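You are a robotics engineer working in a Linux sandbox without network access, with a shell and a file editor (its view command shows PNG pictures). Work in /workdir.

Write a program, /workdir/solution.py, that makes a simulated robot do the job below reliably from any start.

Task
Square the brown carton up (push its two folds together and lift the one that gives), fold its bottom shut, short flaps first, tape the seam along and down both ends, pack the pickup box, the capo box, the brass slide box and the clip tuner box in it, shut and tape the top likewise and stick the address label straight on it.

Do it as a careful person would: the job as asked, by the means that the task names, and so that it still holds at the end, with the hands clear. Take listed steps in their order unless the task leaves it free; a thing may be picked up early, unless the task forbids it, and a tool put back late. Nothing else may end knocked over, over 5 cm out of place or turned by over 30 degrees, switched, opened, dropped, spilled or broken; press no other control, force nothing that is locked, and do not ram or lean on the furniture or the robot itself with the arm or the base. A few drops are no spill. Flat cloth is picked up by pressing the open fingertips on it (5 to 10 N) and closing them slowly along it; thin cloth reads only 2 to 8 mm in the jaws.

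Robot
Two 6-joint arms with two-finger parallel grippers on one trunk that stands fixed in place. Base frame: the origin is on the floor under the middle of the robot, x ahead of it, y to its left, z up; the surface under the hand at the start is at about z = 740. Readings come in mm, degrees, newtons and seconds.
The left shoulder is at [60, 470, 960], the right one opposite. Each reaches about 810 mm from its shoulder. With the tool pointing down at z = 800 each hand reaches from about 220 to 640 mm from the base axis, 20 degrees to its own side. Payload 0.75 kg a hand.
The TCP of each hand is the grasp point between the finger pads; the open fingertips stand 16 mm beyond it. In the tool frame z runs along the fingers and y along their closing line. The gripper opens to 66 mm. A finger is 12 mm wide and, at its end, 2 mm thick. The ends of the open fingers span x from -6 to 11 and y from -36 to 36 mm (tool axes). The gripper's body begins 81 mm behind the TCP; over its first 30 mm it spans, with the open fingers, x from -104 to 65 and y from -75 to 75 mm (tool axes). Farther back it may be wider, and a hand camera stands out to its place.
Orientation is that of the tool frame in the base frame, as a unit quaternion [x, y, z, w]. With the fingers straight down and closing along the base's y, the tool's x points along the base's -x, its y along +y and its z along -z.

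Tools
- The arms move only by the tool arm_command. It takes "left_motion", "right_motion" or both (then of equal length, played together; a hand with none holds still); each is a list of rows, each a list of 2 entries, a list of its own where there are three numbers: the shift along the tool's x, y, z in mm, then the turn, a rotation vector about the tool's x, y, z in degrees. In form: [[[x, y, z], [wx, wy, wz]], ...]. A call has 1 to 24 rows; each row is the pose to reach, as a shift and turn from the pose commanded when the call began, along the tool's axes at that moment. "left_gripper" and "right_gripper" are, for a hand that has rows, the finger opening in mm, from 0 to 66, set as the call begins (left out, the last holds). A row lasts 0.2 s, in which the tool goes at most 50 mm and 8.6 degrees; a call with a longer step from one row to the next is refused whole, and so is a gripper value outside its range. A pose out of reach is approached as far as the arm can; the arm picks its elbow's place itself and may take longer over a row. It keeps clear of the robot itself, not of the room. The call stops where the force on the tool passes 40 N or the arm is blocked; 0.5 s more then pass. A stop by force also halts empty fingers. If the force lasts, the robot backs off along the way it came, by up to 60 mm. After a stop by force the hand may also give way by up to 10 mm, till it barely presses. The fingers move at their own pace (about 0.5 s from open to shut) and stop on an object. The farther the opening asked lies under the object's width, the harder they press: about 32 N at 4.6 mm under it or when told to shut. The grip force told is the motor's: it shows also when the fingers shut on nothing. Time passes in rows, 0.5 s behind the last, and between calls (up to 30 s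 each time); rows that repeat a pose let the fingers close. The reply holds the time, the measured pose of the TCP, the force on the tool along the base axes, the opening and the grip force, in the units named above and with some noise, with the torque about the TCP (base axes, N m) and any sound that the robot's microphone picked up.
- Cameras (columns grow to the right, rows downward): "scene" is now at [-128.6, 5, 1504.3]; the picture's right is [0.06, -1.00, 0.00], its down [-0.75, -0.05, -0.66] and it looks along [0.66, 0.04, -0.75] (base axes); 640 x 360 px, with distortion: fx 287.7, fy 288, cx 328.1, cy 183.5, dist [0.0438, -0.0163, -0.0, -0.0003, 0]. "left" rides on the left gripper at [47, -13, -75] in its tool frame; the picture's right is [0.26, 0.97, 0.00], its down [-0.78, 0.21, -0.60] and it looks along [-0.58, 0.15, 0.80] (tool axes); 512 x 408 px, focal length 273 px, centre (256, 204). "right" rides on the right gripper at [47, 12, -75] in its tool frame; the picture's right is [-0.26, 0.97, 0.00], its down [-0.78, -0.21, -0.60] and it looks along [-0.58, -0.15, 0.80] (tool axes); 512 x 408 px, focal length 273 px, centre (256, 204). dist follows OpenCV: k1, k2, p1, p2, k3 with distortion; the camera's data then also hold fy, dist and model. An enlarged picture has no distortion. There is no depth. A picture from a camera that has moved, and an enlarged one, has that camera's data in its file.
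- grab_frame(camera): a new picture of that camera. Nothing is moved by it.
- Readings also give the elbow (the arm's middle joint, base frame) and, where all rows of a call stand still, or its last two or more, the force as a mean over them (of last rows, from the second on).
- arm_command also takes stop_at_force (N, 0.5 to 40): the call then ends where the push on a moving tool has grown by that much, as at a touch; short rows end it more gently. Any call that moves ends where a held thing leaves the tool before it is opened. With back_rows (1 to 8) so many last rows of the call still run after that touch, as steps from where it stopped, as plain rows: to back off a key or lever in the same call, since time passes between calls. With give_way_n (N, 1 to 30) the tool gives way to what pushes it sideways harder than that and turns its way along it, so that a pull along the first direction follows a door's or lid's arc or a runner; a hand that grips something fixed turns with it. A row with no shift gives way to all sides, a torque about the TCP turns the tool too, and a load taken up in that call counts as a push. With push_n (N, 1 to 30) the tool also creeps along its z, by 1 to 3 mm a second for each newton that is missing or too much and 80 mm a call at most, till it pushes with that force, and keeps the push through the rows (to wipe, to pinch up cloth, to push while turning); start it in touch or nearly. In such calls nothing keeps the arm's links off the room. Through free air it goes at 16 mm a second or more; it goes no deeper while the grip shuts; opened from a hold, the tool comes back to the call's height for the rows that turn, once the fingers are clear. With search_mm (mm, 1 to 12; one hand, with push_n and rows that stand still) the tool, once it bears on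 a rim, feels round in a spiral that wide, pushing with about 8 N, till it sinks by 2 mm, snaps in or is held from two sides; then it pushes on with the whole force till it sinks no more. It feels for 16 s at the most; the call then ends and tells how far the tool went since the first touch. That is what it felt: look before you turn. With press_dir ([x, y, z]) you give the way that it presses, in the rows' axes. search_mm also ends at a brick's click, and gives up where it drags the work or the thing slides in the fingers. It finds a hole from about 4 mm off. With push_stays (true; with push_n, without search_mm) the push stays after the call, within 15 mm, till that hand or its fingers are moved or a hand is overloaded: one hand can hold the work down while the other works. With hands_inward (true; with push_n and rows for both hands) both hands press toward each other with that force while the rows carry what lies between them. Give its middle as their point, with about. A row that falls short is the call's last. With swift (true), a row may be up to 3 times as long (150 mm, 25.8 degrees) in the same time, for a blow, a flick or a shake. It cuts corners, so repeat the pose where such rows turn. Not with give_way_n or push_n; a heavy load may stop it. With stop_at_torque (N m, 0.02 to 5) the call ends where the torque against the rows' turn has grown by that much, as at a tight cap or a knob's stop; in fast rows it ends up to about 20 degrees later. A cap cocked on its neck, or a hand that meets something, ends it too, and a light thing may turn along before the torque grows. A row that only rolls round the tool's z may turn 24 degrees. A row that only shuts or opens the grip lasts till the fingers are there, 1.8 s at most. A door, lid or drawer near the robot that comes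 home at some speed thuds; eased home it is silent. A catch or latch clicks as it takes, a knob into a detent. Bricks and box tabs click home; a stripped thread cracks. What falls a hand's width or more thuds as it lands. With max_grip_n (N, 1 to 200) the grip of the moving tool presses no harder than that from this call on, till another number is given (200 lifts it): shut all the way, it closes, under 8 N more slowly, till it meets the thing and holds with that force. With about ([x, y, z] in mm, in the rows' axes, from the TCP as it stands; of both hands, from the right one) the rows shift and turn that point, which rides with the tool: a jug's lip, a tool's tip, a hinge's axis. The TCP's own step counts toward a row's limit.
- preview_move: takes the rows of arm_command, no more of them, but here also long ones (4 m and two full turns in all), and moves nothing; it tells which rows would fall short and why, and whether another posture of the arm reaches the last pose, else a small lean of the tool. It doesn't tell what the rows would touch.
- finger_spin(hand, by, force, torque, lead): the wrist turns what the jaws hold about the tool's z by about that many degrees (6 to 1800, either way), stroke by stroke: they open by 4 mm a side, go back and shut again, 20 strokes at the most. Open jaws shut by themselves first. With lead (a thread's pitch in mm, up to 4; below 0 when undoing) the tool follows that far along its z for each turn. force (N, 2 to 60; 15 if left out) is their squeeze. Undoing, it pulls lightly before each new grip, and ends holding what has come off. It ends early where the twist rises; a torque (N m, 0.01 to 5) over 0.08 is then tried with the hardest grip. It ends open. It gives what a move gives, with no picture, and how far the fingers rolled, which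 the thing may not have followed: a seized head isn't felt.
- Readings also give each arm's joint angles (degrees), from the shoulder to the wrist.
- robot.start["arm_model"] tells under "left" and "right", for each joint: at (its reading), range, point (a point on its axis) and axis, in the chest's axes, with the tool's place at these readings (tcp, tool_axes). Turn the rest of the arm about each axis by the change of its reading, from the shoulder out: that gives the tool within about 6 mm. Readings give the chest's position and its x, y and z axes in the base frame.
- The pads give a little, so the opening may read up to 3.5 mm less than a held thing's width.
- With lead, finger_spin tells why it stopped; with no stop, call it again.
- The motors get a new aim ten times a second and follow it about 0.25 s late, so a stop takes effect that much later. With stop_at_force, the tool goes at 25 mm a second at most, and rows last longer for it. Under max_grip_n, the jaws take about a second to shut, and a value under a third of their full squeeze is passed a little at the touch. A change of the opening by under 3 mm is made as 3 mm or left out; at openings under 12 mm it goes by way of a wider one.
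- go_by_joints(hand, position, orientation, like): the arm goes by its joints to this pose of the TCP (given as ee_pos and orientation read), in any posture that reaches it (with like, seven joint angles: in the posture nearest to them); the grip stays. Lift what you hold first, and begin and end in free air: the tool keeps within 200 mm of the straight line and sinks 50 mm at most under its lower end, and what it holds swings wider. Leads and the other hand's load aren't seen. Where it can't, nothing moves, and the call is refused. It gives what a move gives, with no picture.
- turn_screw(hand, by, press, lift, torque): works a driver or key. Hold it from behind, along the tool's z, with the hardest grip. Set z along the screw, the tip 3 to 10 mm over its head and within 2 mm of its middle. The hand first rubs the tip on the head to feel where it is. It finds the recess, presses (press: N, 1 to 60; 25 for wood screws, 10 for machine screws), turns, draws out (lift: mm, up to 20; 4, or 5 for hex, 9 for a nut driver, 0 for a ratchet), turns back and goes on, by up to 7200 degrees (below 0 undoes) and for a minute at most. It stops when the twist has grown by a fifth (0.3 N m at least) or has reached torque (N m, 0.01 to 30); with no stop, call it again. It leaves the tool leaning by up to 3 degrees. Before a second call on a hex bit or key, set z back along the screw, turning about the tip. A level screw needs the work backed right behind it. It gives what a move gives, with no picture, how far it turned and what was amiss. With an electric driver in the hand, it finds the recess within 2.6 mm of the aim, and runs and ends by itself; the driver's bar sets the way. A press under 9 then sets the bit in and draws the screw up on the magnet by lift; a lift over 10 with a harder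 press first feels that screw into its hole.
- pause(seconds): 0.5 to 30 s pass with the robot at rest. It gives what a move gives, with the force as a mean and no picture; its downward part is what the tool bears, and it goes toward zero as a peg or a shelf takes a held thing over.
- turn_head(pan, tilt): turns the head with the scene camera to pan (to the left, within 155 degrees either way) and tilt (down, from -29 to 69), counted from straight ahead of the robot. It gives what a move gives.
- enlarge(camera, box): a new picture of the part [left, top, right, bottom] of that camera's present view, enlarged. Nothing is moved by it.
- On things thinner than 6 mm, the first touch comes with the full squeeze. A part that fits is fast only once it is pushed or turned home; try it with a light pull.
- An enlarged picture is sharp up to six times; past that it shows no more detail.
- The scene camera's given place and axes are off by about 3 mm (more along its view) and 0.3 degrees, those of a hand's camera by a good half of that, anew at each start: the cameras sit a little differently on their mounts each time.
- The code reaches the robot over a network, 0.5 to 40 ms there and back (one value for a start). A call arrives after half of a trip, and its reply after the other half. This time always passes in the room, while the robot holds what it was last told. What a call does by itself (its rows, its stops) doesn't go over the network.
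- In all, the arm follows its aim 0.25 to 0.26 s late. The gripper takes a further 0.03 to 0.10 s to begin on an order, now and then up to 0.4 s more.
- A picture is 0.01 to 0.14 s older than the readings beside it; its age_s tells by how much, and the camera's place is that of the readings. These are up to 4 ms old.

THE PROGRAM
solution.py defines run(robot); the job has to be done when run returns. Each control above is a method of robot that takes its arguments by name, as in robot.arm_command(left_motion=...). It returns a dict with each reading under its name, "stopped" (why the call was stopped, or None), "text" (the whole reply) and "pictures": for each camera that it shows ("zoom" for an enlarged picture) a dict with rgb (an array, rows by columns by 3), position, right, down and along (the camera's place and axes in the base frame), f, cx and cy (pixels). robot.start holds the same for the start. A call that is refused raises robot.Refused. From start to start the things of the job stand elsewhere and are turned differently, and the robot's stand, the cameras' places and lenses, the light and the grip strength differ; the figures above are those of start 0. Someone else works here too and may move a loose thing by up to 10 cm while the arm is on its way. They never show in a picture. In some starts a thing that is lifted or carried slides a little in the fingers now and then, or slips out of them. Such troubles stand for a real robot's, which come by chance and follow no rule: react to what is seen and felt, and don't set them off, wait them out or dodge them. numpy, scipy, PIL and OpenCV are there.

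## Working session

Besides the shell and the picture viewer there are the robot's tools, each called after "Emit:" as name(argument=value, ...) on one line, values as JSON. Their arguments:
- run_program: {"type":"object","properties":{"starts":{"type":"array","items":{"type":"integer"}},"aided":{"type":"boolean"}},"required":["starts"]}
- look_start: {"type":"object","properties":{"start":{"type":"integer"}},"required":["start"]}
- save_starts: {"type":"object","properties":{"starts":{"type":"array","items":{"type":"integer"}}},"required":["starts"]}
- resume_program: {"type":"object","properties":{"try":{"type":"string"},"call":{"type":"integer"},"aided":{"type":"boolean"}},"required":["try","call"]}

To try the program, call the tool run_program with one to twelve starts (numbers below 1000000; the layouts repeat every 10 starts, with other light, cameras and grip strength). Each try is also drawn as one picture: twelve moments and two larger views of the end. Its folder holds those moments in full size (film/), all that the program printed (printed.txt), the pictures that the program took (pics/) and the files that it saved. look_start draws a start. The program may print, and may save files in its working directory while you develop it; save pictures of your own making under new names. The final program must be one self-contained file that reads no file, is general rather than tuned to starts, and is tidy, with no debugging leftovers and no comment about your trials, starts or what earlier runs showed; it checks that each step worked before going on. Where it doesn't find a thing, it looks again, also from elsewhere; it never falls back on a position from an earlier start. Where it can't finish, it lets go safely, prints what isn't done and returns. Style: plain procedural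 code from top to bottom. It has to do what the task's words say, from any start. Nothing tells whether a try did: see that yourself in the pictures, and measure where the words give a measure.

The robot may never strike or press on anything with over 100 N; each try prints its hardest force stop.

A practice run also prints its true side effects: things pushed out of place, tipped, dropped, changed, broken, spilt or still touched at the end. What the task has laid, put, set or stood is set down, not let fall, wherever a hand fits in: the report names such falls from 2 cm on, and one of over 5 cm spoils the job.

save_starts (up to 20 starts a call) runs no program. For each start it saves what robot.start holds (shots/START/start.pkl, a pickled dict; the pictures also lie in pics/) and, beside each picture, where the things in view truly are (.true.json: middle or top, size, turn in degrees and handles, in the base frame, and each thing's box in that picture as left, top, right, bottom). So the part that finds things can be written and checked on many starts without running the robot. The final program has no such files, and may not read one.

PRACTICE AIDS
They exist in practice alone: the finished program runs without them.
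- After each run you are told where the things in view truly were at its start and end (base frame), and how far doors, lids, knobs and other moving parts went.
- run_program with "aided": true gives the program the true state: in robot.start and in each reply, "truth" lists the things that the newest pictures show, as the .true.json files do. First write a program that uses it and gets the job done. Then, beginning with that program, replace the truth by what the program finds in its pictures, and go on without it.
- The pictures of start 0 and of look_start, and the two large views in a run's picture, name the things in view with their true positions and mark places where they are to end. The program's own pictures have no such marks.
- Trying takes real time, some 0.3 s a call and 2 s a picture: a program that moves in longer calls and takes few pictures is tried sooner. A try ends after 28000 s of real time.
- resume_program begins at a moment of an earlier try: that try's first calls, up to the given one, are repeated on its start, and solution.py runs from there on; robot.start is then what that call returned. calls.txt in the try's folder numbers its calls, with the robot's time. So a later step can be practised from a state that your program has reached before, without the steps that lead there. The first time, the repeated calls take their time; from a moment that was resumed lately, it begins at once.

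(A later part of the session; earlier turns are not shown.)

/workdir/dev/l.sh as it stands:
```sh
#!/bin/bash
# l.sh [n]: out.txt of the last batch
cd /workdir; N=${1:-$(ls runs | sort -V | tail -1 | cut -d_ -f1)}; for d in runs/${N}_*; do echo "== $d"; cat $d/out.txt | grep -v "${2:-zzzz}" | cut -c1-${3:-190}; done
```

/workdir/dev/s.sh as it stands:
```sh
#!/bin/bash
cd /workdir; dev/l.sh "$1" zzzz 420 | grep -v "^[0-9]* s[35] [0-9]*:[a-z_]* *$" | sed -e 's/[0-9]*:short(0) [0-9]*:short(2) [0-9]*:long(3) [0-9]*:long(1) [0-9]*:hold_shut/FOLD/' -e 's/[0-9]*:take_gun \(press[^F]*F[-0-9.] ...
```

Emit:
run_program(starts=[320,321,322,323,324,325,326,327,328,329,335,337], aided=true)

```text
start 320: the program ran to its end; ended at 1254 s after 569 calls; force stops 0; side effects: none; picture: runs/124_start320/film.png
truly, at the start (base frame, mm): brown carton middle [452.0, 88.0, 742.0], turned -81.0 degrees; pickup box middle [623.0, 274.0, 758.0], turned -42.0 degrees; brown carton inside top [408.0, 81.0, 828.0], turned -81.0 degrees; capo box middle [549.0, -303.0, 753.0], turned 35.0 degrees; brass slide box middle [366.0, 305.0, 757.0], turned -17.0 degrees; clip tuner box middle [388.0, -270.0, 755.0], turned 7.0 degrees; address label middle [460.0, 448.0, 815.0], turned -105.0 degrees; brown carton back bottom flap middle [385.0, -94.0, 752.0], turned to 0.0 degrees (shut 90.0, open 0.0); label feeder middle [485.0, 441.0, 777.0], turned -105.0 degrees; brown carton front bottom flap middle [359.0, 74.0, 742.0], turned to 0.0 degrees (shut 90.0, open 0.0); brown carton left wall middle [447.0, 122.0, 749.0], turned to 2.0 degrees (shut 90.0, open 0.0); brown carton left bottom flap middle [358.0, 109.0, 749.0], turned to 0.0 degrees (shut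 90.0, open 0.0); brown carton left top flap middle [536.0, 136.0, 749.0], turned to 0.0 degrees (shut 90.0, open 0.0); brown carton back wall middle [477.0, -80.0, 752.0], turned to 178.0 degrees (shut 90.0, open 0.0); brown carton front top flap middle [545.0, 102.0, 742.0], turned to 0.0 degrees (shut 90.0, open 0.0); brown carton back top flap middle [570.0, -66.0, 752.0], turned to 0.0 degrees (shut 90.0, open 0.0)
truly, at the end (base frame, mm): brown carton middle [450.0, 13.0, 792.0], turned -38.0 degrees; brass slide box middle [360.0, -29.0, 790.0], turned 141.0 degrees; address label middle [424.0, -21.0, 845.0], turned -128.0 degrees; label feeder middle [485.0, 441.0, 777.0], turned -105.0 degrees; red tape gun middle [520.0, -439.0, 769.0], turned 10.0 degrees
truly, parts that move: brown carton back bottom flap turns from 90 (shut) to 0 (open) degrees: 0 at the start, -1.5 to 90.3 on the way, 90 at the end; brown carton front bottom flap turns from 90 (shut) to 0 (open) degrees: 0 at the start, 0 to 90.3 on the way, 90 at the end; brown carton left wall turns from 90 (shut) to 0 (open) degrees: 2 at the start, 2 to 135 on the way, 89.5 at the end; brown carton left bottom flap turns from 90 (shut) to 0 (open) degrees: 0 at the start, 0 to 119.2 on the way, 89.7 at the end; brown carton left top flap turns from 90 (shut) to 0 (open) degrees: 0 at the start, 0 to 105.6 on the way, 90 at the end; brown carton back wall turns from 90 (shut) to 0 (open) degrees: 178 at the start, 45 to 178 on the way, 90.5 at the end; brown carton front top flap turns from 90 (shut) to 0 (open) degrees: 0 at the start, -2.4 to 90.3 on the way, 90.2 at the end; brown carton back top flap turns from 90 (shut) to 0 (open) degrees: 0 at the start, -3.5 to 90.3 on the way, 89.9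 at the end

start 321: the program ran to its end; ended at 1540 s after 748 calls; force stops 1, the hardest at 40 N; side effects: none; picture: runs/124_start321/film.png
truly, at the start (base frame, mm): brown carton middle [394.0, 128.0, 742.0], turned -119.0 degrees; pickup box middle [364.0, 333.0, 758.0], turned -177.0 degrees; brown carton inside top [355.0, 149.0, 828.0], turned -119.0 degrees; capo box middle [449.0, -220.0, 753.0], turned 6.0 degrees; brass slide box middle [233.0, 295.0, 757.0], turned -11.0 degrees; clip tuner box middle [233.0, -230.0, 755.0], turned -13.0 degrees; address label middle [399.0, 472.0, 815.0], turned -66.0 degrees; brown carton back wall middle [313.0, -21.0, 752.0], turned to 178.0 degrees (shut 90.0, open 0.0); label feeder middle [423.0, 483.0, 777.0], turned -66.0 degrees; brown carton back bottom flap middle [231.0, 23.0, 752.0], turned to 0.0 degrees (shut 90.0, open 0.0); brown carton back top flap middle [395.0, -66.0, 752.0], turned to 0.0 degrees (shut 90.0, open 0.0); brown carton front bottom flap middle [312.0, 173.0, 742.0], turned to 0.0 degrees (shut 90.0, open 0.0); brown carton left wall middle [411.0, 159.0, 749.0], turned to 2.0 degrees (shut 90.0, open 0.0); brown carton left bottom flap middle [332.0, 202.0, 749.0], turned to 0.0 degrees (shut 90.0, open 0.0); brown carton front top flap middle [477.0, 83.0, 742.0], turned to 0.0 degrees (shut 90.0, open 0.0); brown carton left top flap middle [490.0, 116.0, 749.0], turned to 0.0 degrees (shut 90.0, open 0.0)
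truly, at the end (base frame, mm): brown carton middle [452.0, 6.0, 792.0], turned -37.0 degrees; brass slide box middle [433.0, -96.0, 764.0], turned 142.0 degrees; address label middle [428.0, -38.0, 845.0], turned -128.0 degrees; red tape gun middle [393.0, -399.0, 769.0], turned -10.0 degrees
truly, parts that move: brown carton back wall turns from 90 (shut) to 0 (open) degrees: 178 at the start, 45 to 178 on the way, 90.4 at the end; brown carton back bottom flap turns from 90 (shut) to 0 (open) degrees: 0 at the start, -1.5 to 90.3 on the way, 90 at the end; brown carton back top flap turns from 90 (shut) to 0 (open) degrees: 0 at the start, -1.3 to 90.3 on the way, 90 at the end; brown carton front bottom flap turns from 90 (shut) to 0 (open) degrees: 0 at the start, 0 to 90.3 on the way, 90 at the end; brown carton left wall turns from 90 (shut) to 0 (open) degrees: 2 at the start, 2 to 135 on the way, 89.6 at the end; brown carton left bottom flap turns from 90 (shut) to 0 (open) degrees: 0 at the start, 0 to 120.5 on the way, 89.7 at the end; brown carton front top flap turns from 90 (shut) to 0 (open) degrees: 0 at the start, -4 to 90.3 on the way, 90.2 at the end; brown carton left top flap turns from 90 (shut) to 0 (open) degrees: 0 at the start, 0 to 108.7 on the way, 89.9 at the end
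  return _methods._mean(a, axis=axis, dtype=dtype,
  ret = um.true_divide(

start 322: the program ran to its end; ended at 1306 s after 604 calls; force stops 0; side effects: none; picture: runs/124_start322/film.png
truly, at the start (base frame, mm): pickup box middle [352.0, 341.0, 758.0], turned -57.0 degrees; brown carton inside top [377.0, 80.0, 828.0], turned -101.0 degrees; capo box middle [453.0, -356.0, 753.0], turned -169.0 degrees; brass slide box middle [680.0, 151.0, 757.0], turned -177.0 degrees; clip tuner box middle [350.0, -269.0, 755.0], turned -77.0 degrees; address label middle [565.0, 333.0, 815.0], turned -66.0 degrees; brown carton left bottom flap middle [338.0, 123.0, 749.0], turned to 0.0 degrees (shut 90.0, open 0.0); brown carton back bottom flap middle [297.0, -78.0, 752.0], turned to 0.0 degrees (shut 90.0, open 0.0); brown carton left wall middle [427.0, 106.0, 749.0], turned to 2.0 degrees (shut 90.0, open 0.0); brown carton front bottom flap middle [328.0, 89.0, 742.0], turned to 0.0 degrees (shut 90.0, open 0.0); brown carton back wall middle [389.0, -95.0, 752.0], turned to 178.0 degrees (shut 90.0, open 0.0); brown carton left top flap middle [515.0, 90.0, 749.0], turned to 0.0 degrees (shut 90.0, open 0.0); brown carton back top flap middle [482.0, -113.0, 752.0], turned to 0.0 degrees (shut 90.0, open 0.0); label feeder middle [589.0, 344.0, 777.0], turned -66.0 degrees; brown carton front top flap middle [513.0, 54.0, 742.0], turned to 0.0 degrees (shut 90.0, open 0.0)
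truly, at the end (base frame, mm): brown carton middle [450.0, 12.0, 792.0], turned -37.0 degrees; brass slide box middle [437.0, -87.0, 790.0], turned 145.0 degrees; address label middle [425.0, -29.0, 845.0], turned -127.0 degrees; red tape gun middle [541.0, -486.0, 769.0], turned -1.0 degrees
truly, parts that move: brown carton left bottom flap turns from 90 (shut) to 0 (open) degrees: 0 at the start, 0 to 119.4 on the way, 89.7 at the end; brown carton back bottom flap turns from 90 (shut) to 0 (open) degrees: 0 at the start, -1.8 to 90.3 on the way, 90 at the end; brown carton left wall turns from 90 (shut) to 0 (open) degrees: 2 at the start, 2 to 135 on the way, 89.5 at the end; brown carton front bottom flap turns from 90 (shut) to 0 (open) degrees: 0 at the start, 0 to 90.3 on the way, 90 at the end; brown carton back wall turns from 90 (shut) to 0 (open) degrees: 178 at the start, 45 to 178 on the way, 90.5 at the end; brown carton left top flap turns from 90 (shut) to 0 (open) degrees: 0 at the start, 0 to 106.6 on the way, 90 at the end; brown carton back top flap turns from 90 (shut) to 0 (open) degrees: 0 at the start, -2.3 to 90.3 on the way, 90 at the end; brown carton front top flap turns from 90 (shut) to 0 (open) degrees: 0 at the start, -1.9 to 90.3 on the way, 90.2 at the end

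start 323: the program ran to its end; ended at 1326 s after 634 calls; force stops 0; side effects: none; picture: runs/124_start323/film.png
truly, at the start (base frame, mm): brown carton middle [440.0, 135.0, 742.0], turned -90.0 degrees; pickup box middle [465.0, 320.0, 758.0], turned -2.0 degrees; brown carton inside top [395.0, 135.0, 828.0], turned -90.0 degrees; capo box middle [465.0, -218.0, 753.0], turned 2.0 degrees; brass slide box middle [353.0, 358.0, 757.0], turned -42.0 degrees; clip tuner box middle [340.0, -225.0, 755.0], turned 4.0 degrees; address label middle [475.0, 440.0, 815.0], turned -90.0 degrees; brown carton left bottom flap middle [350.0, 170.0, 749.0], turned to 0.0 degrees (shut 90.0, open 0.0); brown carton back bottom flap middle [346.0, -35.0, 752.0], turned to 0.0 degrees (shut 90.0, open 0.0); brown carton left wall middle [440.0, 170.0, 749.0], turned to 2.0 degrees (shut 90.0, open 0.0); brown carton front bottom flap middle [346.0, 135.0, 742.0], turned to 0.0 degrees (shut 90.0, open 0.0); label feeder middle [501.0, 440.0, 777.0], turned -90.0 degrees; brown carton back wall middle [440.0, -35.0, 752.0], turned to 178.0 degrees (shut 90.0, open 0.0); brown carton left top flap middle [530.0, 170.0, 749.0], turned to 0.0 degrees (shut 90.0, open 0.0); brown carton front top flap middle [534.0, 135.0, 742.0], turned to 0.0 degrees (shut 90.0, open 0.0); brown carton back top flap middle [534.0, -35.0, 752.0], turned to 0.0 degrees (shut 90.0, open 0.0)
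truly, at the end (base frame, mm): brown carton middle [454.0, 6.0, 792.0], turned -37.0 degrees; brass slide box middle [441.0, -96.0, 790.0], turned 144.0 degrees; address label middle [429.0, -32.0, 845.0], turned -127.0 degrees; label feeder middle [501.0, 440.0, 777.0], turned -90.0 degrees; red tape gun middle [479.0, -346.0, 769.0], turned 10.0 degrees
truly, parts that move: brown carton left bottom flap turns from 90 (shut) to 0 (open) degrees: 0 at the start, 0 to 118.5 on the way, 89.7 at the end; brown carton back bottom flap turns from 90 (shut) to 0 (open) degrees: 0 at the start, -1.5 to 90.3 on the way, 90 at the end; brown carton left wall turns from 90 (shut) to 0 (open) degrees: 2 at the start, 2 to 135 on the way, 89.6 at the end; brown carton front bottom flap turns from 90 (shut) to 0 (open) degrees: 0 at the start, 0 to 90.3 on the way, 90 at the end; brown carton back wall turns from 90 (shut) to 0 (open) degrees: 178 at the start, 45 to 178 on the way, 90.4 at the end; brown carton left top flap turns from 90 (shut) to 0 (open) degrees: 0 at the start, 0 to 104.3 on the way, 90 at the end; brown carton front top flap turns from 90 (shut) to 0 (open) degrees: 0 at the start, -1.4 to 90.3 on the way, 90.2 at the end; brown carton back top flap turns from 90 (shut) to 0 (open) degrees: 0 at the start, -1.3 to 90.3 on the way, 89.9 at the end

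start 324: the program ran to its end; ended at 1321 s after 607 calls; force stops 0; side effects: none; picture: runs/124_start324/film.png
truly, at the start (base frame, mm): brown carton middle [371.0, 101.0, 742.0], turned -91.0 degrees; pickup box middle [402.0, 328.0, 758.0], turned -13.0 degrees; brown carton inside top [326.0, 102.0, 828.0], turned -91.0 degrees; capo box middle [461.0, -228.0, 753.0], turned 4.0 degrees; brass slide box middle [346.0, 428.0, 757.0], turned 152.0 degrees; clip tuner box middle [343.0, -226.0, 755.0], turned 158.0 degrees; address label middle [558.0, 421.0, 815.0], turned -121.0 degrees; label feeder middle [581.0, 408.0, 777.0], turned -121.0 degrees; brown carton back bottom flap middle [274.0, -67.0, 752.0], turned to 0.0 degrees (shut 90.0, open 0.0); brown carton back wall middle [368.0, -68.0, 752.0], turned to 178.0 degrees (shut 90.0, open 0.0); brown carton left top flap middle [461.0, 135.0, 749.0], turned to 0.0 degrees (shut 90.0, open 0.0); brown carton left wall middle [371.0, 137.0, 749.0], turned to 2.0 degrees (shut 90.0, open 0.0); brown carton front bottom flap middle [277.0, 103.0, 742.0], turned to 0.0 degrees (shut 90.0, open 0.0); brown carton left bottom flap middle [281.0, 138.0, 749.0], turned to 0.0 degrees (shut 90.0, open 0.0); brown carton front top flap middle [465.0, 100.0, 742.0], turned to 0.0 degrees (shut 90.0, open 0.0); brown carton back top flap middle [461.0, -70.0, 752.0], turned to 0.0 degrees (shut 90.0, open 0.0)
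truly, at the end (base frame, mm): brown carton middle [450.0, 14.0, 792.0], turned -37.0 degrees; brass slide box middle [435.0, -86.0, 790.0], turned 142.0 degrees; address label middle [425.0, -21.0, 845.0], turned -128.0 degrees; red tape gun middle [505.0, -388.0, 769.0], turned 22.0 degrees
truly, parts that move: brown carton back bottom flap turns from 90 (shut) to 0 (open) degrees: 0 at the start, -1.8 to 90.3 on the way, 90 at the end; brown carton back wall turns from 90 (shut) to 0 (open) degrees: 178 at the start, 45 to 178 on the way, 90.4 at the end; brown carton left top flap turns from 90 (shut) to 0 (open) degrees: 0 at the start, 0 to 106.4 on the way, 90 at the end; brown carton left wall turns from 90 (shut) to 0 (open) degrees: 2 at the start, 2 to 135 on the way, 89.6 at the end; brown carton front bottom flap turns from 90 (shut) to 0 (open) degrees: 0 at the start, 0 to 90.3 on the way, 90 at the end; brown carton left bottom flap turns from 90 (shut) to 0 (open) degrees: 0 at the start, 0 to 119.1 on the way, 89.7 at the end; brown carton front top flap turns from 90 (shut) to 0 (open) degrees: 0 at the start, -1.5 to 90.3 on the way, 90.2 at the end; brown carton back top flap turns from 90 (shut) to 0 (open) degrees: 0 at the start, -2.4 to 90.3 on the way, 89.9 at the end

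start 325: the program ran to its end; ended at 1407 s after 676 calls; force stops 0; side effects: none; picture: runs/124_start325/film.png
truly, at the start (base frame, mm): brown carton middle [490.0, 135.0, 742.0], turned -90.0 degrees; pickup box middle [515.0, 320.0, 758.0], turned -2.0 degrees; brown carton inside top [445.0, 135.0, 828.0], turned -90.0 degrees; capo box middle [515.0, -218.0, 753.0], turned 2.0 degrees; brass slide box middle [379.0, 356.0, 757.0], turned -10.0 degrees; clip tuner box middle [390.0, -225.0, 755.0], turned 4.0 degrees; address label middle [525.0, 440.0, 815.0], turned -90.0 degrees; label feeder middle [551.0, 440.0, 777.0], turned -90.0 degrees; brown carton back bottom flap middle [396.0, -35.0, 752.0], turned to 0.0 degrees (shut 90.0, open 0.0); brown carton left bottom flap middle [400.0, 170.0, 749.0], turned to 0.0 degrees (shut 90.0, open 0.0); brown carton left wall middle [490.0, 170.0, 749.0], turned to 2.0 degrees (shut 90.0, open 0.0); brown carton front bottom flap middle [396.0, 135.0, 742.0], turned to 0.0 degrees (shut 90.0, open 0.0); brown carton left top flap middle [580.0, 170.0, 749.0], turned to 0.0 degrees (shut 90.0, open 0.0); brown carton back wall middle [490.0, -35.0, 752.0], turned to 178.0 degrees (shut 90.0, open 0.0); brown carton front top flap middle [584.0, 135.0, 742.0], turned to 0.0 degrees (shut 90.0, open 0.0); brown carton back top flap middle [584.0, -35.0, 752.0], turned to 0.0 degrees (shut 90.0, open 0.0)
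truly, at the end (base frame, mm): brown carton middle [449.0, 7.0, 792.0], turned -37.0 degrees; brass slide box middle [435.0, -91.0, 790.0], turned 142.0 degrees; address label middle [424.0, -28.0, 846.0], turned -127.0 degrees; label feeder middle [551.0, 440.0, 777.0], turned -90.0 degrees
truly, parts that move: brown carton back bottom flap turns from 90 (shut) to 0 (open) degrees: 0 at the start, -2.1 to 90.3 on the way, 90 at the end; brown carton left bottom flap turns from 90 (shut) to 0 (open) degrees: 0 at the start, 0 to 119.9 on the way, 89.7 at the end; brown carton left wall turns from 90 (shut) to 0 (open) degrees: 2 at the start, 2 to 135 on the way, 89.7 at the end; brown carton front bottom flap turns from 90 (shut) to 0 (open) degrees: 0 at the start, 0 to 90.3 on the way, 90 at the end; brown carton left top flap turns from 90 (shut) to 0 (open) degrees: 0 at the start, 0 to 106.2 on the way, 90 at the end; brown carton back wall turns from 90 (shut) to 0 (open) degrees: 178 at the start, 45 to 178 on the way, 90.3 at the end; brown carton front top flap turns from 90 (shut) to 0 (open) degrees: 0 at the start, -2.5 to 90.3 on the way, 90.2 at the end; brown carton back top flap turns from 90 (shut) to 0 (open) degrees: 0 at the start, -2.3 to 90.3 on the way, 89.9 at the end

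start 326: the program ran to its end; ended at 1286 s after 603 calls; force stops 0; side effects: none; picture: runs/124_start326/film.png
truly, at the start (base frame, mm): brown carton middle [476.0, 102.0, 742.0], turned -96.0 degrees; pickup box middle [508.0, 316.0, 758.0], turned 30.0 degrees; brown carton inside top [432.0, 107.0, 828.0], turned -96.0 degrees; capo box middle [403.0, -223.0, 753.0], turned -11.0 degrees; brass slide box middle [394.0, 286.0, 757.0], turned -25.0 degrees; clip tuner box middle [306.0, -239.0, 755.0], turned -98.0 degrees; address label middle [440.0, 471.0, 815.0], turned -74.0 degrees; brown carton back bottom flap middle [366.0, -57.0, 752.0], turned to 0.0 degrees (shut 90.0, open 0.0); brown carton left bottom flap middle [390.0, 147.0, 749.0], turned to 0.0 degrees (shut 90.0, open 0.0); label feeder middle [465.0, 478.0, 777.0], turned -74.0 degrees; brown carton front bottom flap middle [383.0, 112.0, 742.0], turned to 0.0 degrees (shut 90.0, open 0.0); brown carton back wall middle [459.0, -67.0, 752.0], turned to 178.0 degrees (shut 90.0, open 0.0); brown carton left wall middle [480.0, 137.0, 749.0], turned to 2.0 degrees (shut 90.0, open 0.0); brown carton left top flap middle [569.0, 128.0, 749.0], turned to 0.0 degrees (shut 90.0, open 0.0); brown carton back top flap middle [552.0, -76.0, 752.0], turned to 0.0 degrees (shut 90.0, open 0.0); brown carton front top flap middle [570.0, 93.0, 742.0], turned to 0.0 degrees (shut 90.0, open 0.0)
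truly, at the end (base frame, mm): brown carton middle [452.0, 9.0, 792.0], turned -37.0 degrees; brass slide box middle [361.0, -36.0, 800.0], turned -38.0 degrees; address label middle [425.0, -29.0, 846.0], turned -128.0 degrees; label feeder middle [465.0, 478.0, 777.0], turned -74.0 degrees
truly, parts that move: brown carton back bottom flap turns from 90 (shut) to 0 (open) degrees: 0 at the start, -2.1 to 90.3 on the way, 90 at the end; brown carton left bottom flap turns from 90 (shut) to 0 (open) degrees: 0 at the start, 0 to 119.3 on the way, 89.7 at the end; brown carton front bottom flap turns from 90 (shut) to 0 (open) degrees: 0 at the start, 0 to 90.3 on the way, 90 at the end; brown carton back wall turns from 90 (shut) to 0 (open) degrees: 178 at the start, 45 to 178 on the way, 90.4 at the end; brown carton left wall turns from 90 (shut) to 0 (open) degrees: 2 at the start, 2 to 135 on the way, 89.6 at the end; brown carton left top flap turns from 90 (shut) to 0 (open) degrees: 0 at the start, 0 to 103.9 on the way, 90 at the end; brown carton back top flap turns from 90 (shut) to 0 (open) degrees: 0 at the start, -2.1 to 90.3 on the way, 90 at the end; brown carton front top flap turns from 90 (shut) to 0 (open) degrees: 0 at the start, -1.9 to 90.3 on the way, 90.2 at the end

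start 327: the program ran to its end; ended at 1338 s after 649 calls; force stops 0; side effects: none; picture: runs/124_start327/film.png
truly, at the start (base frame, mm): brown carton middle [390.0, 135.0, 742.0], turned -90.0 degrees; pickup box middle [314.0, 406.0, 758.0], turned -5.0 degrees; brown carton inside top [345.0, 135.0, 828.0], turned -90.0 degrees; capo box middle [415.0, -218.0, 753.0], turned 2.0 degrees; brass slide box middle [384.0, 296.0, 757.0], turned 150.0 degrees; clip tuner box middle [290.0, -225.0, 755.0], turned 4.0 degrees; address label middle [425.0, 440.0, 815.0], turned -90.0 degrees; brown carton back bottom flap middle [296.0, -35.0, 752.0], turned to 0.0 degrees (shut 90.0, open 0.0); label feeder middle [451.0, 440.0, 777.0], turned -90.0 degrees; brown carton back wall middle [390.0, -35.0, 752.0], turned to 178.0 degrees (shut 90.0, open 0.0); brown carton front bottom flap middle [296.0, 135.0, 742.0], turned to 0.0 degrees (shut 90.0, open 0.0); brown carton left bottom flap middle [300.0, 170.0, 749.0], turned to 0.0 degrees (shut 90.0, open 0.0); brown carton back top flap middle [484.0, -35.0, 752.0], turned to 0.0 degrees (shut 90.0, open 0.0); brown carton left wall middle [390.0, 170.0, 749.0], turned to 2.0 degrees (shut 90.0, open 0.0); brown carton front top flap middle [484.0, 135.0, 742.0], turned to 0.0 degrees (shut 90.0, open 0.0); brown carton left top flap middle [480.0, 170.0, 749.0], turned to 0.0 degrees (shut 90.0, open 0.0)
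truly, at the end (base frame, mm): brown carton middle [449.0, 17.0, 792.0], turned -36.0 degrees; brass slide box middle [359.0, -25.0, 800.0], turned -36.0 degrees; address label middle [424.0, -17.0, 845.0], turned -126.0 degrees; label feeder middle [451.0, 440.0, 777.0], turned -90.0 degrees; red tape gun middle [418.0, -343.0, 769.0], turned 10.0 degrees
truly, parts that move: brown carton back bottom flap turns from 90 (shut) to 0 (open) degrees: 0 at the start, -2.2 to 90.3 on the way, 90 at the end; brown carton back wall turns from 90 (shut) to 0 (open) degrees: 178 at the start, 45 to 178 on the way, 90.5 at the end; brown carton front bottom flap turns from 90 (shut) to 0 (open) degrees: 0 at the start, 0 to 90.3 on the way, 90 at the end; brown carton left bottom flap turns from 90 (shut) to 0 (open) degrees: 0 at the start, 0 to 118.5 on the way, 89.7 at the end; brown carton back top flap turns from 90 (shut) to 0 (open) degrees: 0 at the start, -4.2 to 90.3 on the way, 89.9 at the end; brown carton left wall turns from 90 (shut) to 0 (open) degrees: 2 at the start, 2 to 135 on the way, 89.5 at the end; brown carton front top flap turns from 90 (shut) to 0 (open) degrees: 0 at the start, -1.4 to 90.3 on the way, 90.2 at the end; brown carton left top flap turns from 90 (shut) to 0 (open) degrees: 0 at the start, 0 to 103.8 on the way, 89.9 at the end

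start 328: the program ran to its end; ended at 1417 s after 685 calls; force stops 0; side effects: none; picture: runs/124_start328/film.png
truly, at the start (base frame, mm): brown carton middle [340.0, 135.0, 742.0], turned -90.0 degrees; pickup box middle [365.0, 320.0, 758.0], turned -2.0 degrees; brown carton inside top [295.0, 135.0, 828.0], turned -90.0 degrees; capo box middle [365.0, -218.0, 753.0], turned 2.0 degrees; brass slide box middle [241.0, 356.0, 757.0], turned -155.0 degrees; clip tuner box middle [240.0, -225.0, 755.0], turned 4.0 degrees; address label middle [375.0, 440.0, 815.0], turned -90.0 degrees; brown carton back bottom flap middle [246.0, -35.0, 752.0], turned to 0.0 degrees (shut 90.0, open 0.0); brown carton back wall middle [340.0, -35.0, 752.0], turned to 178.0 degrees (shut 90.0, open 0.0); brown carton front bottom flap middle [246.0, 135.0, 742.0], turned to 0.0 degrees (shut 90.0, open 0.0); brown carton left bottom flap middle [250.0, 170.0, 749.0], turned to 0.0 degrees (shut 90.0, open 0.0); brown carton left wall middle [340.0, 170.0, 749.0], turned to 2.0 degrees (shut 90.0, open 0.0); label feeder middle [401.0, 440.0, 777.0], turned -90.0 degrees; brown carton back top flap middle [434.0, -35.0, 752.0], turned to 0.0 degrees (shut 90.0, open 0.0); brown carton front top flap middle [434.0, 135.0, 742.0], turned to 0.0 degrees (shut 90.0, open 0.0); brown carton left top flap middle [430.0, 170.0, 749.0], turned to 0.0 degrees (shut 90.0, open 0.0)
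truly, at the end (base frame, mm): brown carton middle [454.0, 14.0, 792.0], turned -35.0 degrees; brass slide box middle [366.0, -30.0, 800.0], turned 144.0 degrees; address label middle [432.0, -26.0, 845.0], turned -127.0 degrees; label feeder middle [401.0, 440.0, 777.0], turned -90.0 degrees; red tape gun middle [360.0, -348.0, 769.0], turned 8.0 degrees
truly, parts that move: brown carton back bottom flap turns from 90 (shut) to 0 (open) degrees: 0 at the start, -2.1 to 90.3 on the way, 90 at the end; brown carton back wall turns from 90 (shut) to 0 (open) degrees: 178 at the start, 45 to 178 on the way, 90.4 at the end; brown carton front bottom flap turns from 90 (shut) to 0 (open) degrees: 0 at the start, 0 to 90.3 on the way, 90 at the end; brown carton left bottom flap turns from 90 (shut) to 0 (open) degrees: 0 at the start, 0 to 121 on the way, 89.7 at the end; brown carton left wall turns from 90 (shut) to 0 (open) degrees: 2 at the start, 2 to 135 on the way, 89.6 at the end; brown carton back top flap turns from 90 (shut) to 0 (open) degrees: 0 at the start, -2.7 to 90.3 on the way, 89.9 at the end; brown carton front top flap turns from 90 (shut) to 0 (open) degrees: 0 at the start, -2 to 90.3 on the way, 90.2 at the end; brown carton left top flap turns from 90 (shut) to 0 (open) degrees: 0 at the start, 0 to 103.9 on the way, 90 at the end

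start 329: the program ran to its end; ended at 1343 s after 631 calls; force stops 0; side effects: none; picture: runs/124_start329/film.png
truly, at the start (base frame, mm): brown carton middle [427.0, 97.0, 742.0], turned -90.0 degrees; pickup box middle [424.0, 334.0, 758.0], turned 10.0 degrees; brown carton inside top [382.0, 98.0, 828.0], turned -90.0 degrees; capo box middle [505.0, -227.0, 753.0], turned 5.0 degrees; brass slide box middle [317.0, 352.0, 757.0], turned 159.0 degrees; clip tuner box middle [310.0, -243.0, 755.0], turned -8.0 degrees; address label middle [582.0, 398.0, 815.0], turned -91.0 degrees; brown carton back bottom flap middle [331.0, -72.0, 752.0], turned to 0.0 degrees (shut 90.0, open 0.0); label feeder middle [608.0, 398.0, 777.0], turned -91.0 degrees; brown carton back wall middle [425.0, -73.0, 752.0], turned to 178.0 degrees (shut 90.0, open 0.0); brown carton front bottom flap middle [333.0, 98.0, 742.0], turned to 0.0 degrees (shut 90.0, open 0.0); brown carton left wall middle [427.0, 132.0, 749.0], turned to 2.0 degrees (shut 90.0, open 0.0); brown carton left bottom flap middle [337.0, 133.0, 749.0], turned to 0.0 degrees (shut 90.0, open 0.0); brown carton left top flap middle [517.0, 132.0, 749.0], turned to 0.0 degrees (shut 90.0, open 0.0); brown carton back top flap middle [519.0, -74.0, 752.0], turned to 0.0 degrees (shut 90.0, open 0.0); brown carton front top flap middle [520.0, 96.0, 742.0], turned to 0.0 degrees (shut 90.0, open 0.0)
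truly, at the end (base frame, mm): brown carton middle [458.0, 8.0, 792.0], turned -38.0 degrees; brass slide box middle [446.0, -93.0, 790.0], turned -38.0 degrees; address label middle [433.0, -30.0, 845.0], turned -128.0 degrees
truly, parts that move: brown carton back bottom flap turns from 90 (shut) to 0 (open) degrees: 0 at the start, -1.5 to 90.3 on the way, 90 at the end; brown carton back wall turns from 90 (shut) to 0 (open) degrees: 178 at the start, 45 to 178 on the way, 90.4 at the end; brown carton front bottom flap turns from 90 (shut) to 0 (open) degrees: 0 at the start, 0 to 90.3 on the way, 90 at the end; brown carton left wall turns from 90 (shut) to 0 (open) degrees: 2 at the start, 2 to 135 on the way, 89.6 at the end; brown carton left bottom flap turns from 90 (shut) to 0 (open) degrees: 0 at the start, 0 to 119.1 on the way, 89.7 at the end; brown carton left top flap turns from 90 (shut) to 0 (open) degrees: 0 at the start, 0 to 104.9 on the way, 90 at the end; brown carton back top flap turns from 90 (shut) to 0 (open) degrees: 0 at the start, -0.8 to 90.3 on the way, 89.9 at the end; brown carton front top flap turns from 90 (shut) to 0 (open) degrees: 0 at the start, -2 to 90.3 on the way, 90.2 at the end

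start 335: the program ran to its end; ended at 1350 s after 639 calls; force stops 0; side effects: none; picture: runs/124_start335/film.png
truly, at the start (base frame, mm): brown carton middle [490.0, 135.0, 742.0], turned -90.0 degrees; pickup box middle [515.0, 320.0, 758.0], turned -2.0 degrees; brown carton inside top [445.0, 135.0, 828.0], turned -90.0 degrees; capo box middle [515.0, -218.0, 753.0], turned 2.0 degrees; brass slide box middle [379.0, 356.0, 757.0], turned -10.0 degrees; clip tuner box middle [390.0, -225.0, 755.0], turned 4.0 degrees; address label middle [525.0, 440.0, 815.0], turned -90.0 degrees; label feeder middle [551.0, 440.0, 777.0], turned -90.0 degrees; brown carton left bottom flap middle [400.0, 170.0, 749.0], turned to 0.0 degrees (shut 90.0, open 0.0); brown carton back bottom flap middle [396.0, -35.0, 752.0], turned to 0.0 degrees (shut 90.0, open 0.0); brown carton left wall middle [490.0, 170.0, 749.0], turned to 2.0 degrees (shut 90.0, open 0.0); brown carton front bottom flap middle [396.0, 135.0, 742.0], turned to 0.0 degrees (shut 90.0, open 0.0); brown carton left top flap middle [580.0, 170.0, 749.0], turned to 0.0 degrees (shut 90.0, open 0.0); brown carton back wall middle [490.0, -35.0, 752.0], turned to 178.0 degrees (shut 90.0, open 0.0); brown carton front top flap middle [584.0, 135.0, 742.0], turned to 0.0 degrees (shut 90.0, open 0.0); brown carton back top flap middle [584.0, -35.0, 752.0], turned to 0.0 degrees (shut 90.0, open 0.0)
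truly, at the end (base frame, mm): brown carton middle [449.0, 14.0, 792.0], turned -36.0 degrees; brass slide box middle [432.0, -87.0, 790.0], turned 143.0 degrees; address label middle [421.0, -23.0, 846.0], turned -127.0 degrees; label feeder middle [551.0, 440.0, 777.0], turned -90.0 degrees
truly, parts that move: brown carton left bottom flap turns from 90 (shut) to 0 (open) degrees: 0 at the start, 0 to 120.9 on the way, 89.7 at the end; brown carton back bottom flap turns from 90 (shut) to 0 (open) degrees: 0 at the start, -1.5 to 90.3 on the way, 90 at the end; brown carton left wall turns from 90 (shut) to 0 (open) degrees: 2 at the start, 2 to 135 on the way, 89.6 at the end; brown carton front bottom flap turns from 90 (shut) to 0 (open) degrees: 0 at the start, 0 to 90.3 on the way, 90 at the end; brown carton left top flap turns from 90 (shut) to 0 (open) degrees: 0 at the start, 0 to 106.6 on the way, 90 at the end; brown carton back wall turns from 90 (shut) to 0 (open) degrees: 178 at the start, 45 to 178 on the way, 90.4 at the end; brown carton front top flap turns from 90 (shut) to 0 (open) degrees: 0 at the start, -2.3 to 90.3 on the way, 90.2 at the end; brown carton back top flap turns from 90 (shut) to 0 (open) degrees: 0 at the start, -2.5 to 90.3 on the way, 89.9 at the end

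start 337: the program ran to its end; ended at 1378 s after 660 calls; force stops 0; side effects: none; picture: runs/124_start337/film.png
truly, at the start (base frame, mm): brown carton middle [390.0, 135.0, 742.0], turned -90.0 degrees; pickup box middle [314.0, 406.0, 758.0], turned -5.0 degrees; brown carton inside top [345.0, 135.0, 828.0], turned -90.0 degrees; capo box middle [415.0, -218.0, 753.0], turned 2.0 degrees; brass slide box middle [384.0, 296.0, 757.0], turned 150.0 degrees; clip tuner box middle [290.0, -225.0, 755.0], turned 4.0 degrees; address label middle [425.0, 440.0, 815.0], turned -90.0 degrees; label feeder middle [451.0, 440.0, 777.0], turned -90.0 degrees; brown carton back bottom flap middle [296.0, -35.0, 752.0], turned to 0.0 degrees (shut 90.0, open 0.0); brown carton back wall middle [390.0, -35.0, 752.0], turned to 178.0 degrees (shut 90.0, open 0.0); brown carton front bottom flap middle [296.0, 135.0, 742.0], turned to 0.0 degrees (shut 90.0, open 0.0); brown carton left wall middle [390.0, 170.0, 749.0], turned to 2.0 degrees (shut 90.0, open 0.0); brown carton left bottom flap middle [300.0, 170.0, 749.0], turned to 0.0 degrees (shut 90.0, open 0.0); brown carton back top flap middle [484.0, -35.0, 752.0], turned to 0.0 degrees (shut 90.0, open 0.0); brown carton left top flap middle [480.0, 170.0, 749.0], turned to 0.0 degrees (shut 90.0, open 0.0); brown carton front top flap middle [484.0, 135.0, 742.0], turned to 0.0 degrees (shut 90.0, open 0.0)
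truly, at the end (base frame, mm): brown carton middle [447.0, 18.0, 792.0], turned -37.0 degrees; brass slide box middle [430.0, -79.0, 790.0], turned -37.0 degrees; address label middle [421.0, -18.0, 845.0], turned -128.0 degrees; label feeder middle [451.0, 440.0, 777.0], turned -90.0 degrees; red tape gun middle [430.0, -350.0, 769.0], turned 9.0 degrees
truly, parts that move: brown carton back bottom flap turns from 90 (shut) to 0 (open) degrees: 0 at the start, -2.1 to 90.3 on the way, 90 at the end; brown carton back wall turns from 90 (shut) to 0 (open) degrees: 178 at the start, 45 to 178 on the way, 90.5 at the end; brown carton front bottom flap turns from 90 (shut) to 0 (open) degrees: 0 at the start, 0 to 90.3 on the way, 90 at the end; brown carton left wall turns from 90 (shut) to 0 (open) degrees: 2 at the start, 2 to 135 on the way, 89.5 at the end; brown carton left bottom flap turns from 90 (shut) to 0 (open) degrees: 0 at the start, 0 to 118.2 on the way, 89.7 at the end; brown carton back top flap turns from 90 (shut) to 0 (open) degrees: 0 at the start, -3.5 to 90.3 on the way, 89.9 at the end; brown carton left top flap turns from 90 (shut) to 0 (open) degrees: 0 at the start, 0 to 105.3 on the way, 90 at the end; brown carton front top flap turns from 90 (shut) to 0 (open) degrees: 0 at the start, -2.5 to 90.3 on the way, 90.2 at the end
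```

```bash
cd /workdir; dev/s.sh
```

```text
== runs/124_start320
85 s2 93:(brass ) 117:open_tube(14) SWAY  @[405 -49] -80.0
163 s4 FOLD TAPE press[-15.7   4.9   7.7] F-6.8  @[ 343 -135] -40.0
286 s6 291:(pickup) ALL4 
407 s7 410:shift_carton FOLD TAPE press[-14.6   3.8   8.1] F-7.0  @[449  11] -38.0
550 s9 553:label_error=[ 0.7  2.  -0.1] 
== runs/124_start321
84 s2 92:(pickup) 117:(capo) 141:(clip t) 166:drag_flat 175:drag_flat 184:drag_flat 193:open_tube(14) SWAY  @[405 -51] -78.0
239 s4 FOLD 289:slide_gun 288:take_gun press[-21.1   8.2   5.4] F-6.3 312:start_tape 320:end_tape 340:slide_gun 350:is_taped=True  @[ 345 -139] -35.0
  [393] STOP stopped in row 3 (left hand): at 40 N
379 s6 384:(pickup) 402:(pickup) LOW161 lag[-1.   1.8  5. ] 430:(capo) 462:(capo) 490:(brass ) LOW127 lag[0.3 1.  5.4] 520:(clip t) 552:(clip t) 
574 s7 577:shift_carton FOLD 635:slide_gun 634:take_gun press[-22.6   5.1   6. ] F-5.8 658:start_tape 666:end_tape 686:slide_gun 696:is_taped=True  @[451   5] -37.0
729 s9 732:label_error=[ 5.9 -4.4 -1.1] 
== runs/124_start322
85 s2 93:(pickup) 117:(brass ) 141:(clip t) 164:open_tube(14) SWAY  @[409 -50] -79.0
210 s4 FOLD TAPE press[-19.2   5.2   5.7] F-6.4  @[ 338 -129] -39.0
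445 s7 448:shift_carton FOLD TAPE press[-19.6   4.9   7.4] F-6.3  @[450  11] -37.0
585 s9 588:label_error=[ 3.3 -3.   0.1] 
== runs/124_start323
85 s2 ALL4 188:drag_flat 197:open_tube(14) SWAY  @[418 -42] -80.0
243 s4 FOLD TAPE press[-18.6   4.6   6.5] F-6.8  @[ 345 -131] -38.0
477 s7 480:shift_carton FOLD TAPE press[-19.6   5.4   6. ] F-6.0  @[454   5] -37.0
615 s9 618:label_error=[ 1.8 -1.  -0.5] 
== runs/124_start324
85 s2 93:(pickup) 117:(capo) 141:(clip t) 166:open_tube(14) SWAY  @[398 -50] -82.0
212 s4 FOLD TAPE press[-20.6   5.3   5.8] F-6.6  @[ 347 -136] -37.0
447 s7 450:shift_carton FOLD TAPE press[-20.9   4.8   4.2] F-6.1  @[451  13] -38.0
588 s9 591:label_error=[-0.2  1.  -0.1] 
== runs/124_start325
85 s2 ALL4 192:drag_flat 201:open_tube(14) SWAY  @[401 -44] -78.0
247 s4 FOLD TAPE press[-17.    5.2   4.4] F-7.3  @[ 343 -135] -37.0
371 s6 376:(pickup) 404:(capo) 432:(brass ) LOW124 lag[-1.8  0.6  4.1] 460:(clip t) 492:(clip t) 
514 s7 517:shift_carton FOLD TAPE press[-17.9   5.4   7.5] F-7.5  @[450   6] -38.0
657 s9 660:label_error=[ 1.2  1.  -0.3] 
== runs/124_start326
84 s2 92:(pickup) 116:(capo) 142:(clip t) 165:open_tube(14) SWAY  @[407 -53] -79.0
211 s4 FOLD TAPE press[-18.9   5.4   5.4] F-7.0  @[ 337 -134] -39.0
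445 s7 448:shift_carton FOLD TAPE press[-19.2   6.4   6.3] F-6.5  @[453   7] -38.0
584 s9 587:label_error=[ 0.  -1.9 -0.6] 
== runs/124_start327
85 s2 ALL4 177:drag_flat 186:open_tube(14) SWAY  @[400 -33] -78.0
232 s4 FOLD TAPE press[-19.2   6.3   5.9] F-6.9  @[ 344 -137] -36.0
  [400] STOP stopped in row 7 (right hand): the held thing left the tool
355 s6 360:(pickup) 388:(capo) 418:(capo) 446:(brass ) 472:(clip t) 
493 s7 496:shift_carton FOLD TAPE press[-20.    6.9   5.3] F-6.5  @[450  16] -37.0
630 s9 633:label_error=[-0.6  1.7 -0. ] 
== runs/124_start328
85 s2 ALL4 191:drag_flat 200:drag_flat 209:open_tube(14) SWAY  @[405 -58] -76.0
255 s4 FOLD 305:slide_gun 304:take_gun press[-17.8   3.9   6.9] F-6.5 329:start_tape 337:end_tape 358:slide_gun 368:is_taped=True  @[ 344 -134] -37.0
508 s7 511:shift_carton FOLD 569:slide_gun 568:take_gun press[-18.8   5.3   7.9] F-6.6 592:start_tape 600:end_tape 621:slide_gun 631:is_taped=True  @[453  12] -36.0
666 s9 669:label_error=[ 3.8 -1.6 -0.8] 
== runs/124_start329
85 s2 ALL4 191:open_tube(14) SWAY  @[415 -52] -76.0
237 s4 FOLD TAPE press[-21.8   5.2   6.1] F-6.1  @[ 347 -136] -37.0
472 s7 475:shift_carton FOLD TAPE press[-21.1   4.8   5.6] F-6.3  @[459   7] -38.0
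612 s9 615:label_error=[ 3.2 -0.2  0. ] 
== runs/124_start335
85 s2 ALL4 192:drag_flat 201:open_tube(14) SWAY  @[405 -49] -79.0
247 s4 FOLD TAPE press[-17.7   5.6   6.1] F-7.3  @[ 346 -137] -38.0
480 s7 483:shift_carton FOLD TAPE press[-17.8   6.4   7.4] F-7.3  @[449  13] -36.0
620 s9 623:label_error=[-0.5 -2.1 -0.9] 
== runs/124_start337
85 s2 ALL4 188:drag_flat 197:open_tube(14) SWAY  @[399 -45] -81.0
243 s4 FOLD TAPE press[-21.1   4.2   8. ] F-6.3  @[ 342 -139] -36.0
366 s6 ALL4 480:(clip t) 
502 s7 505:shift_carton FOLD TAPE press[-18.5   5.7   7.3] F-6.6  @[446  15] -37.0
641 s9 644:label_error=[ 0.1 -0.3 -0.5] 
```

```bash
cd /workdir && wc -l src/*.py && cat dev/s.sh && cat dev/l.sh && cat tmp/whole.py && ls
```

```text
  434 src/10_base.py
  188 src/20_cam.py
   93 src/30_see.py
  144 src/40_find.py
  145 src/45_carton.py
  160 src/50_boxes.py
  203 src/60_square.py
  150 src/65_flaps.py
  257 src/70_tape.py
  127 src/75_flip.py
  107 src/80_label.py
   77 src/90_run.py
 2085 total
#!/bin/bash
cd /workdir; dev/l.sh "$1" zzzz 420 | grep -v "^[0-9]* s[35] [0-9]*:[a-z_]* *$" | sed -e 's/[0-9]*:short(0) [0-9]*:short(2) [0-9]*:long(3) [0-9]*:long(1) [0-9]*:hold_shut/FOLD/' -e 's/[0-9]*:take_gun \(press[^F]*F[-0-9.]*\) [0-9]*:start_tape [0-9]*:end_tape [0-9]*:is_taped=True/TAPE \1/' -e 's/[0-9]*:sway_tube(146) [0-9]*:sway_tube(145)/SWAY/' -e 's/=\[([0-9,|.-]*) [0-9.]*\]//' -e 's/[0-9]*:(pickup) [0-9]*:(capo) [0-9]*:(brass ) [0-9]*:(clip t)/ALL4/' | grep -v "^Done\|s3 $\|s6 ALL4 $\|s8 [0-9]*:take_label [0-9]*:label_error=[^:]*$"
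#!/bin/bash
# l.sh [n]: out.txt of the last batch
cd /workdir; N=${1:-$(ls runs | sort -V | tail -1 | cut -d_ -f1)}; for d in runs/${N}_*; do echo "== $d"; cat $d/out.txt | grep -v "${2:-zzzz}" | cut -c1-${3:-190}; done
import sys; sys.path.insert(0,'/workdir/dev')
from harness import *
def run(robot): whole(robot)
dev
out.txt
pics
runs
shots
solution.py
src
start0
tmp
```

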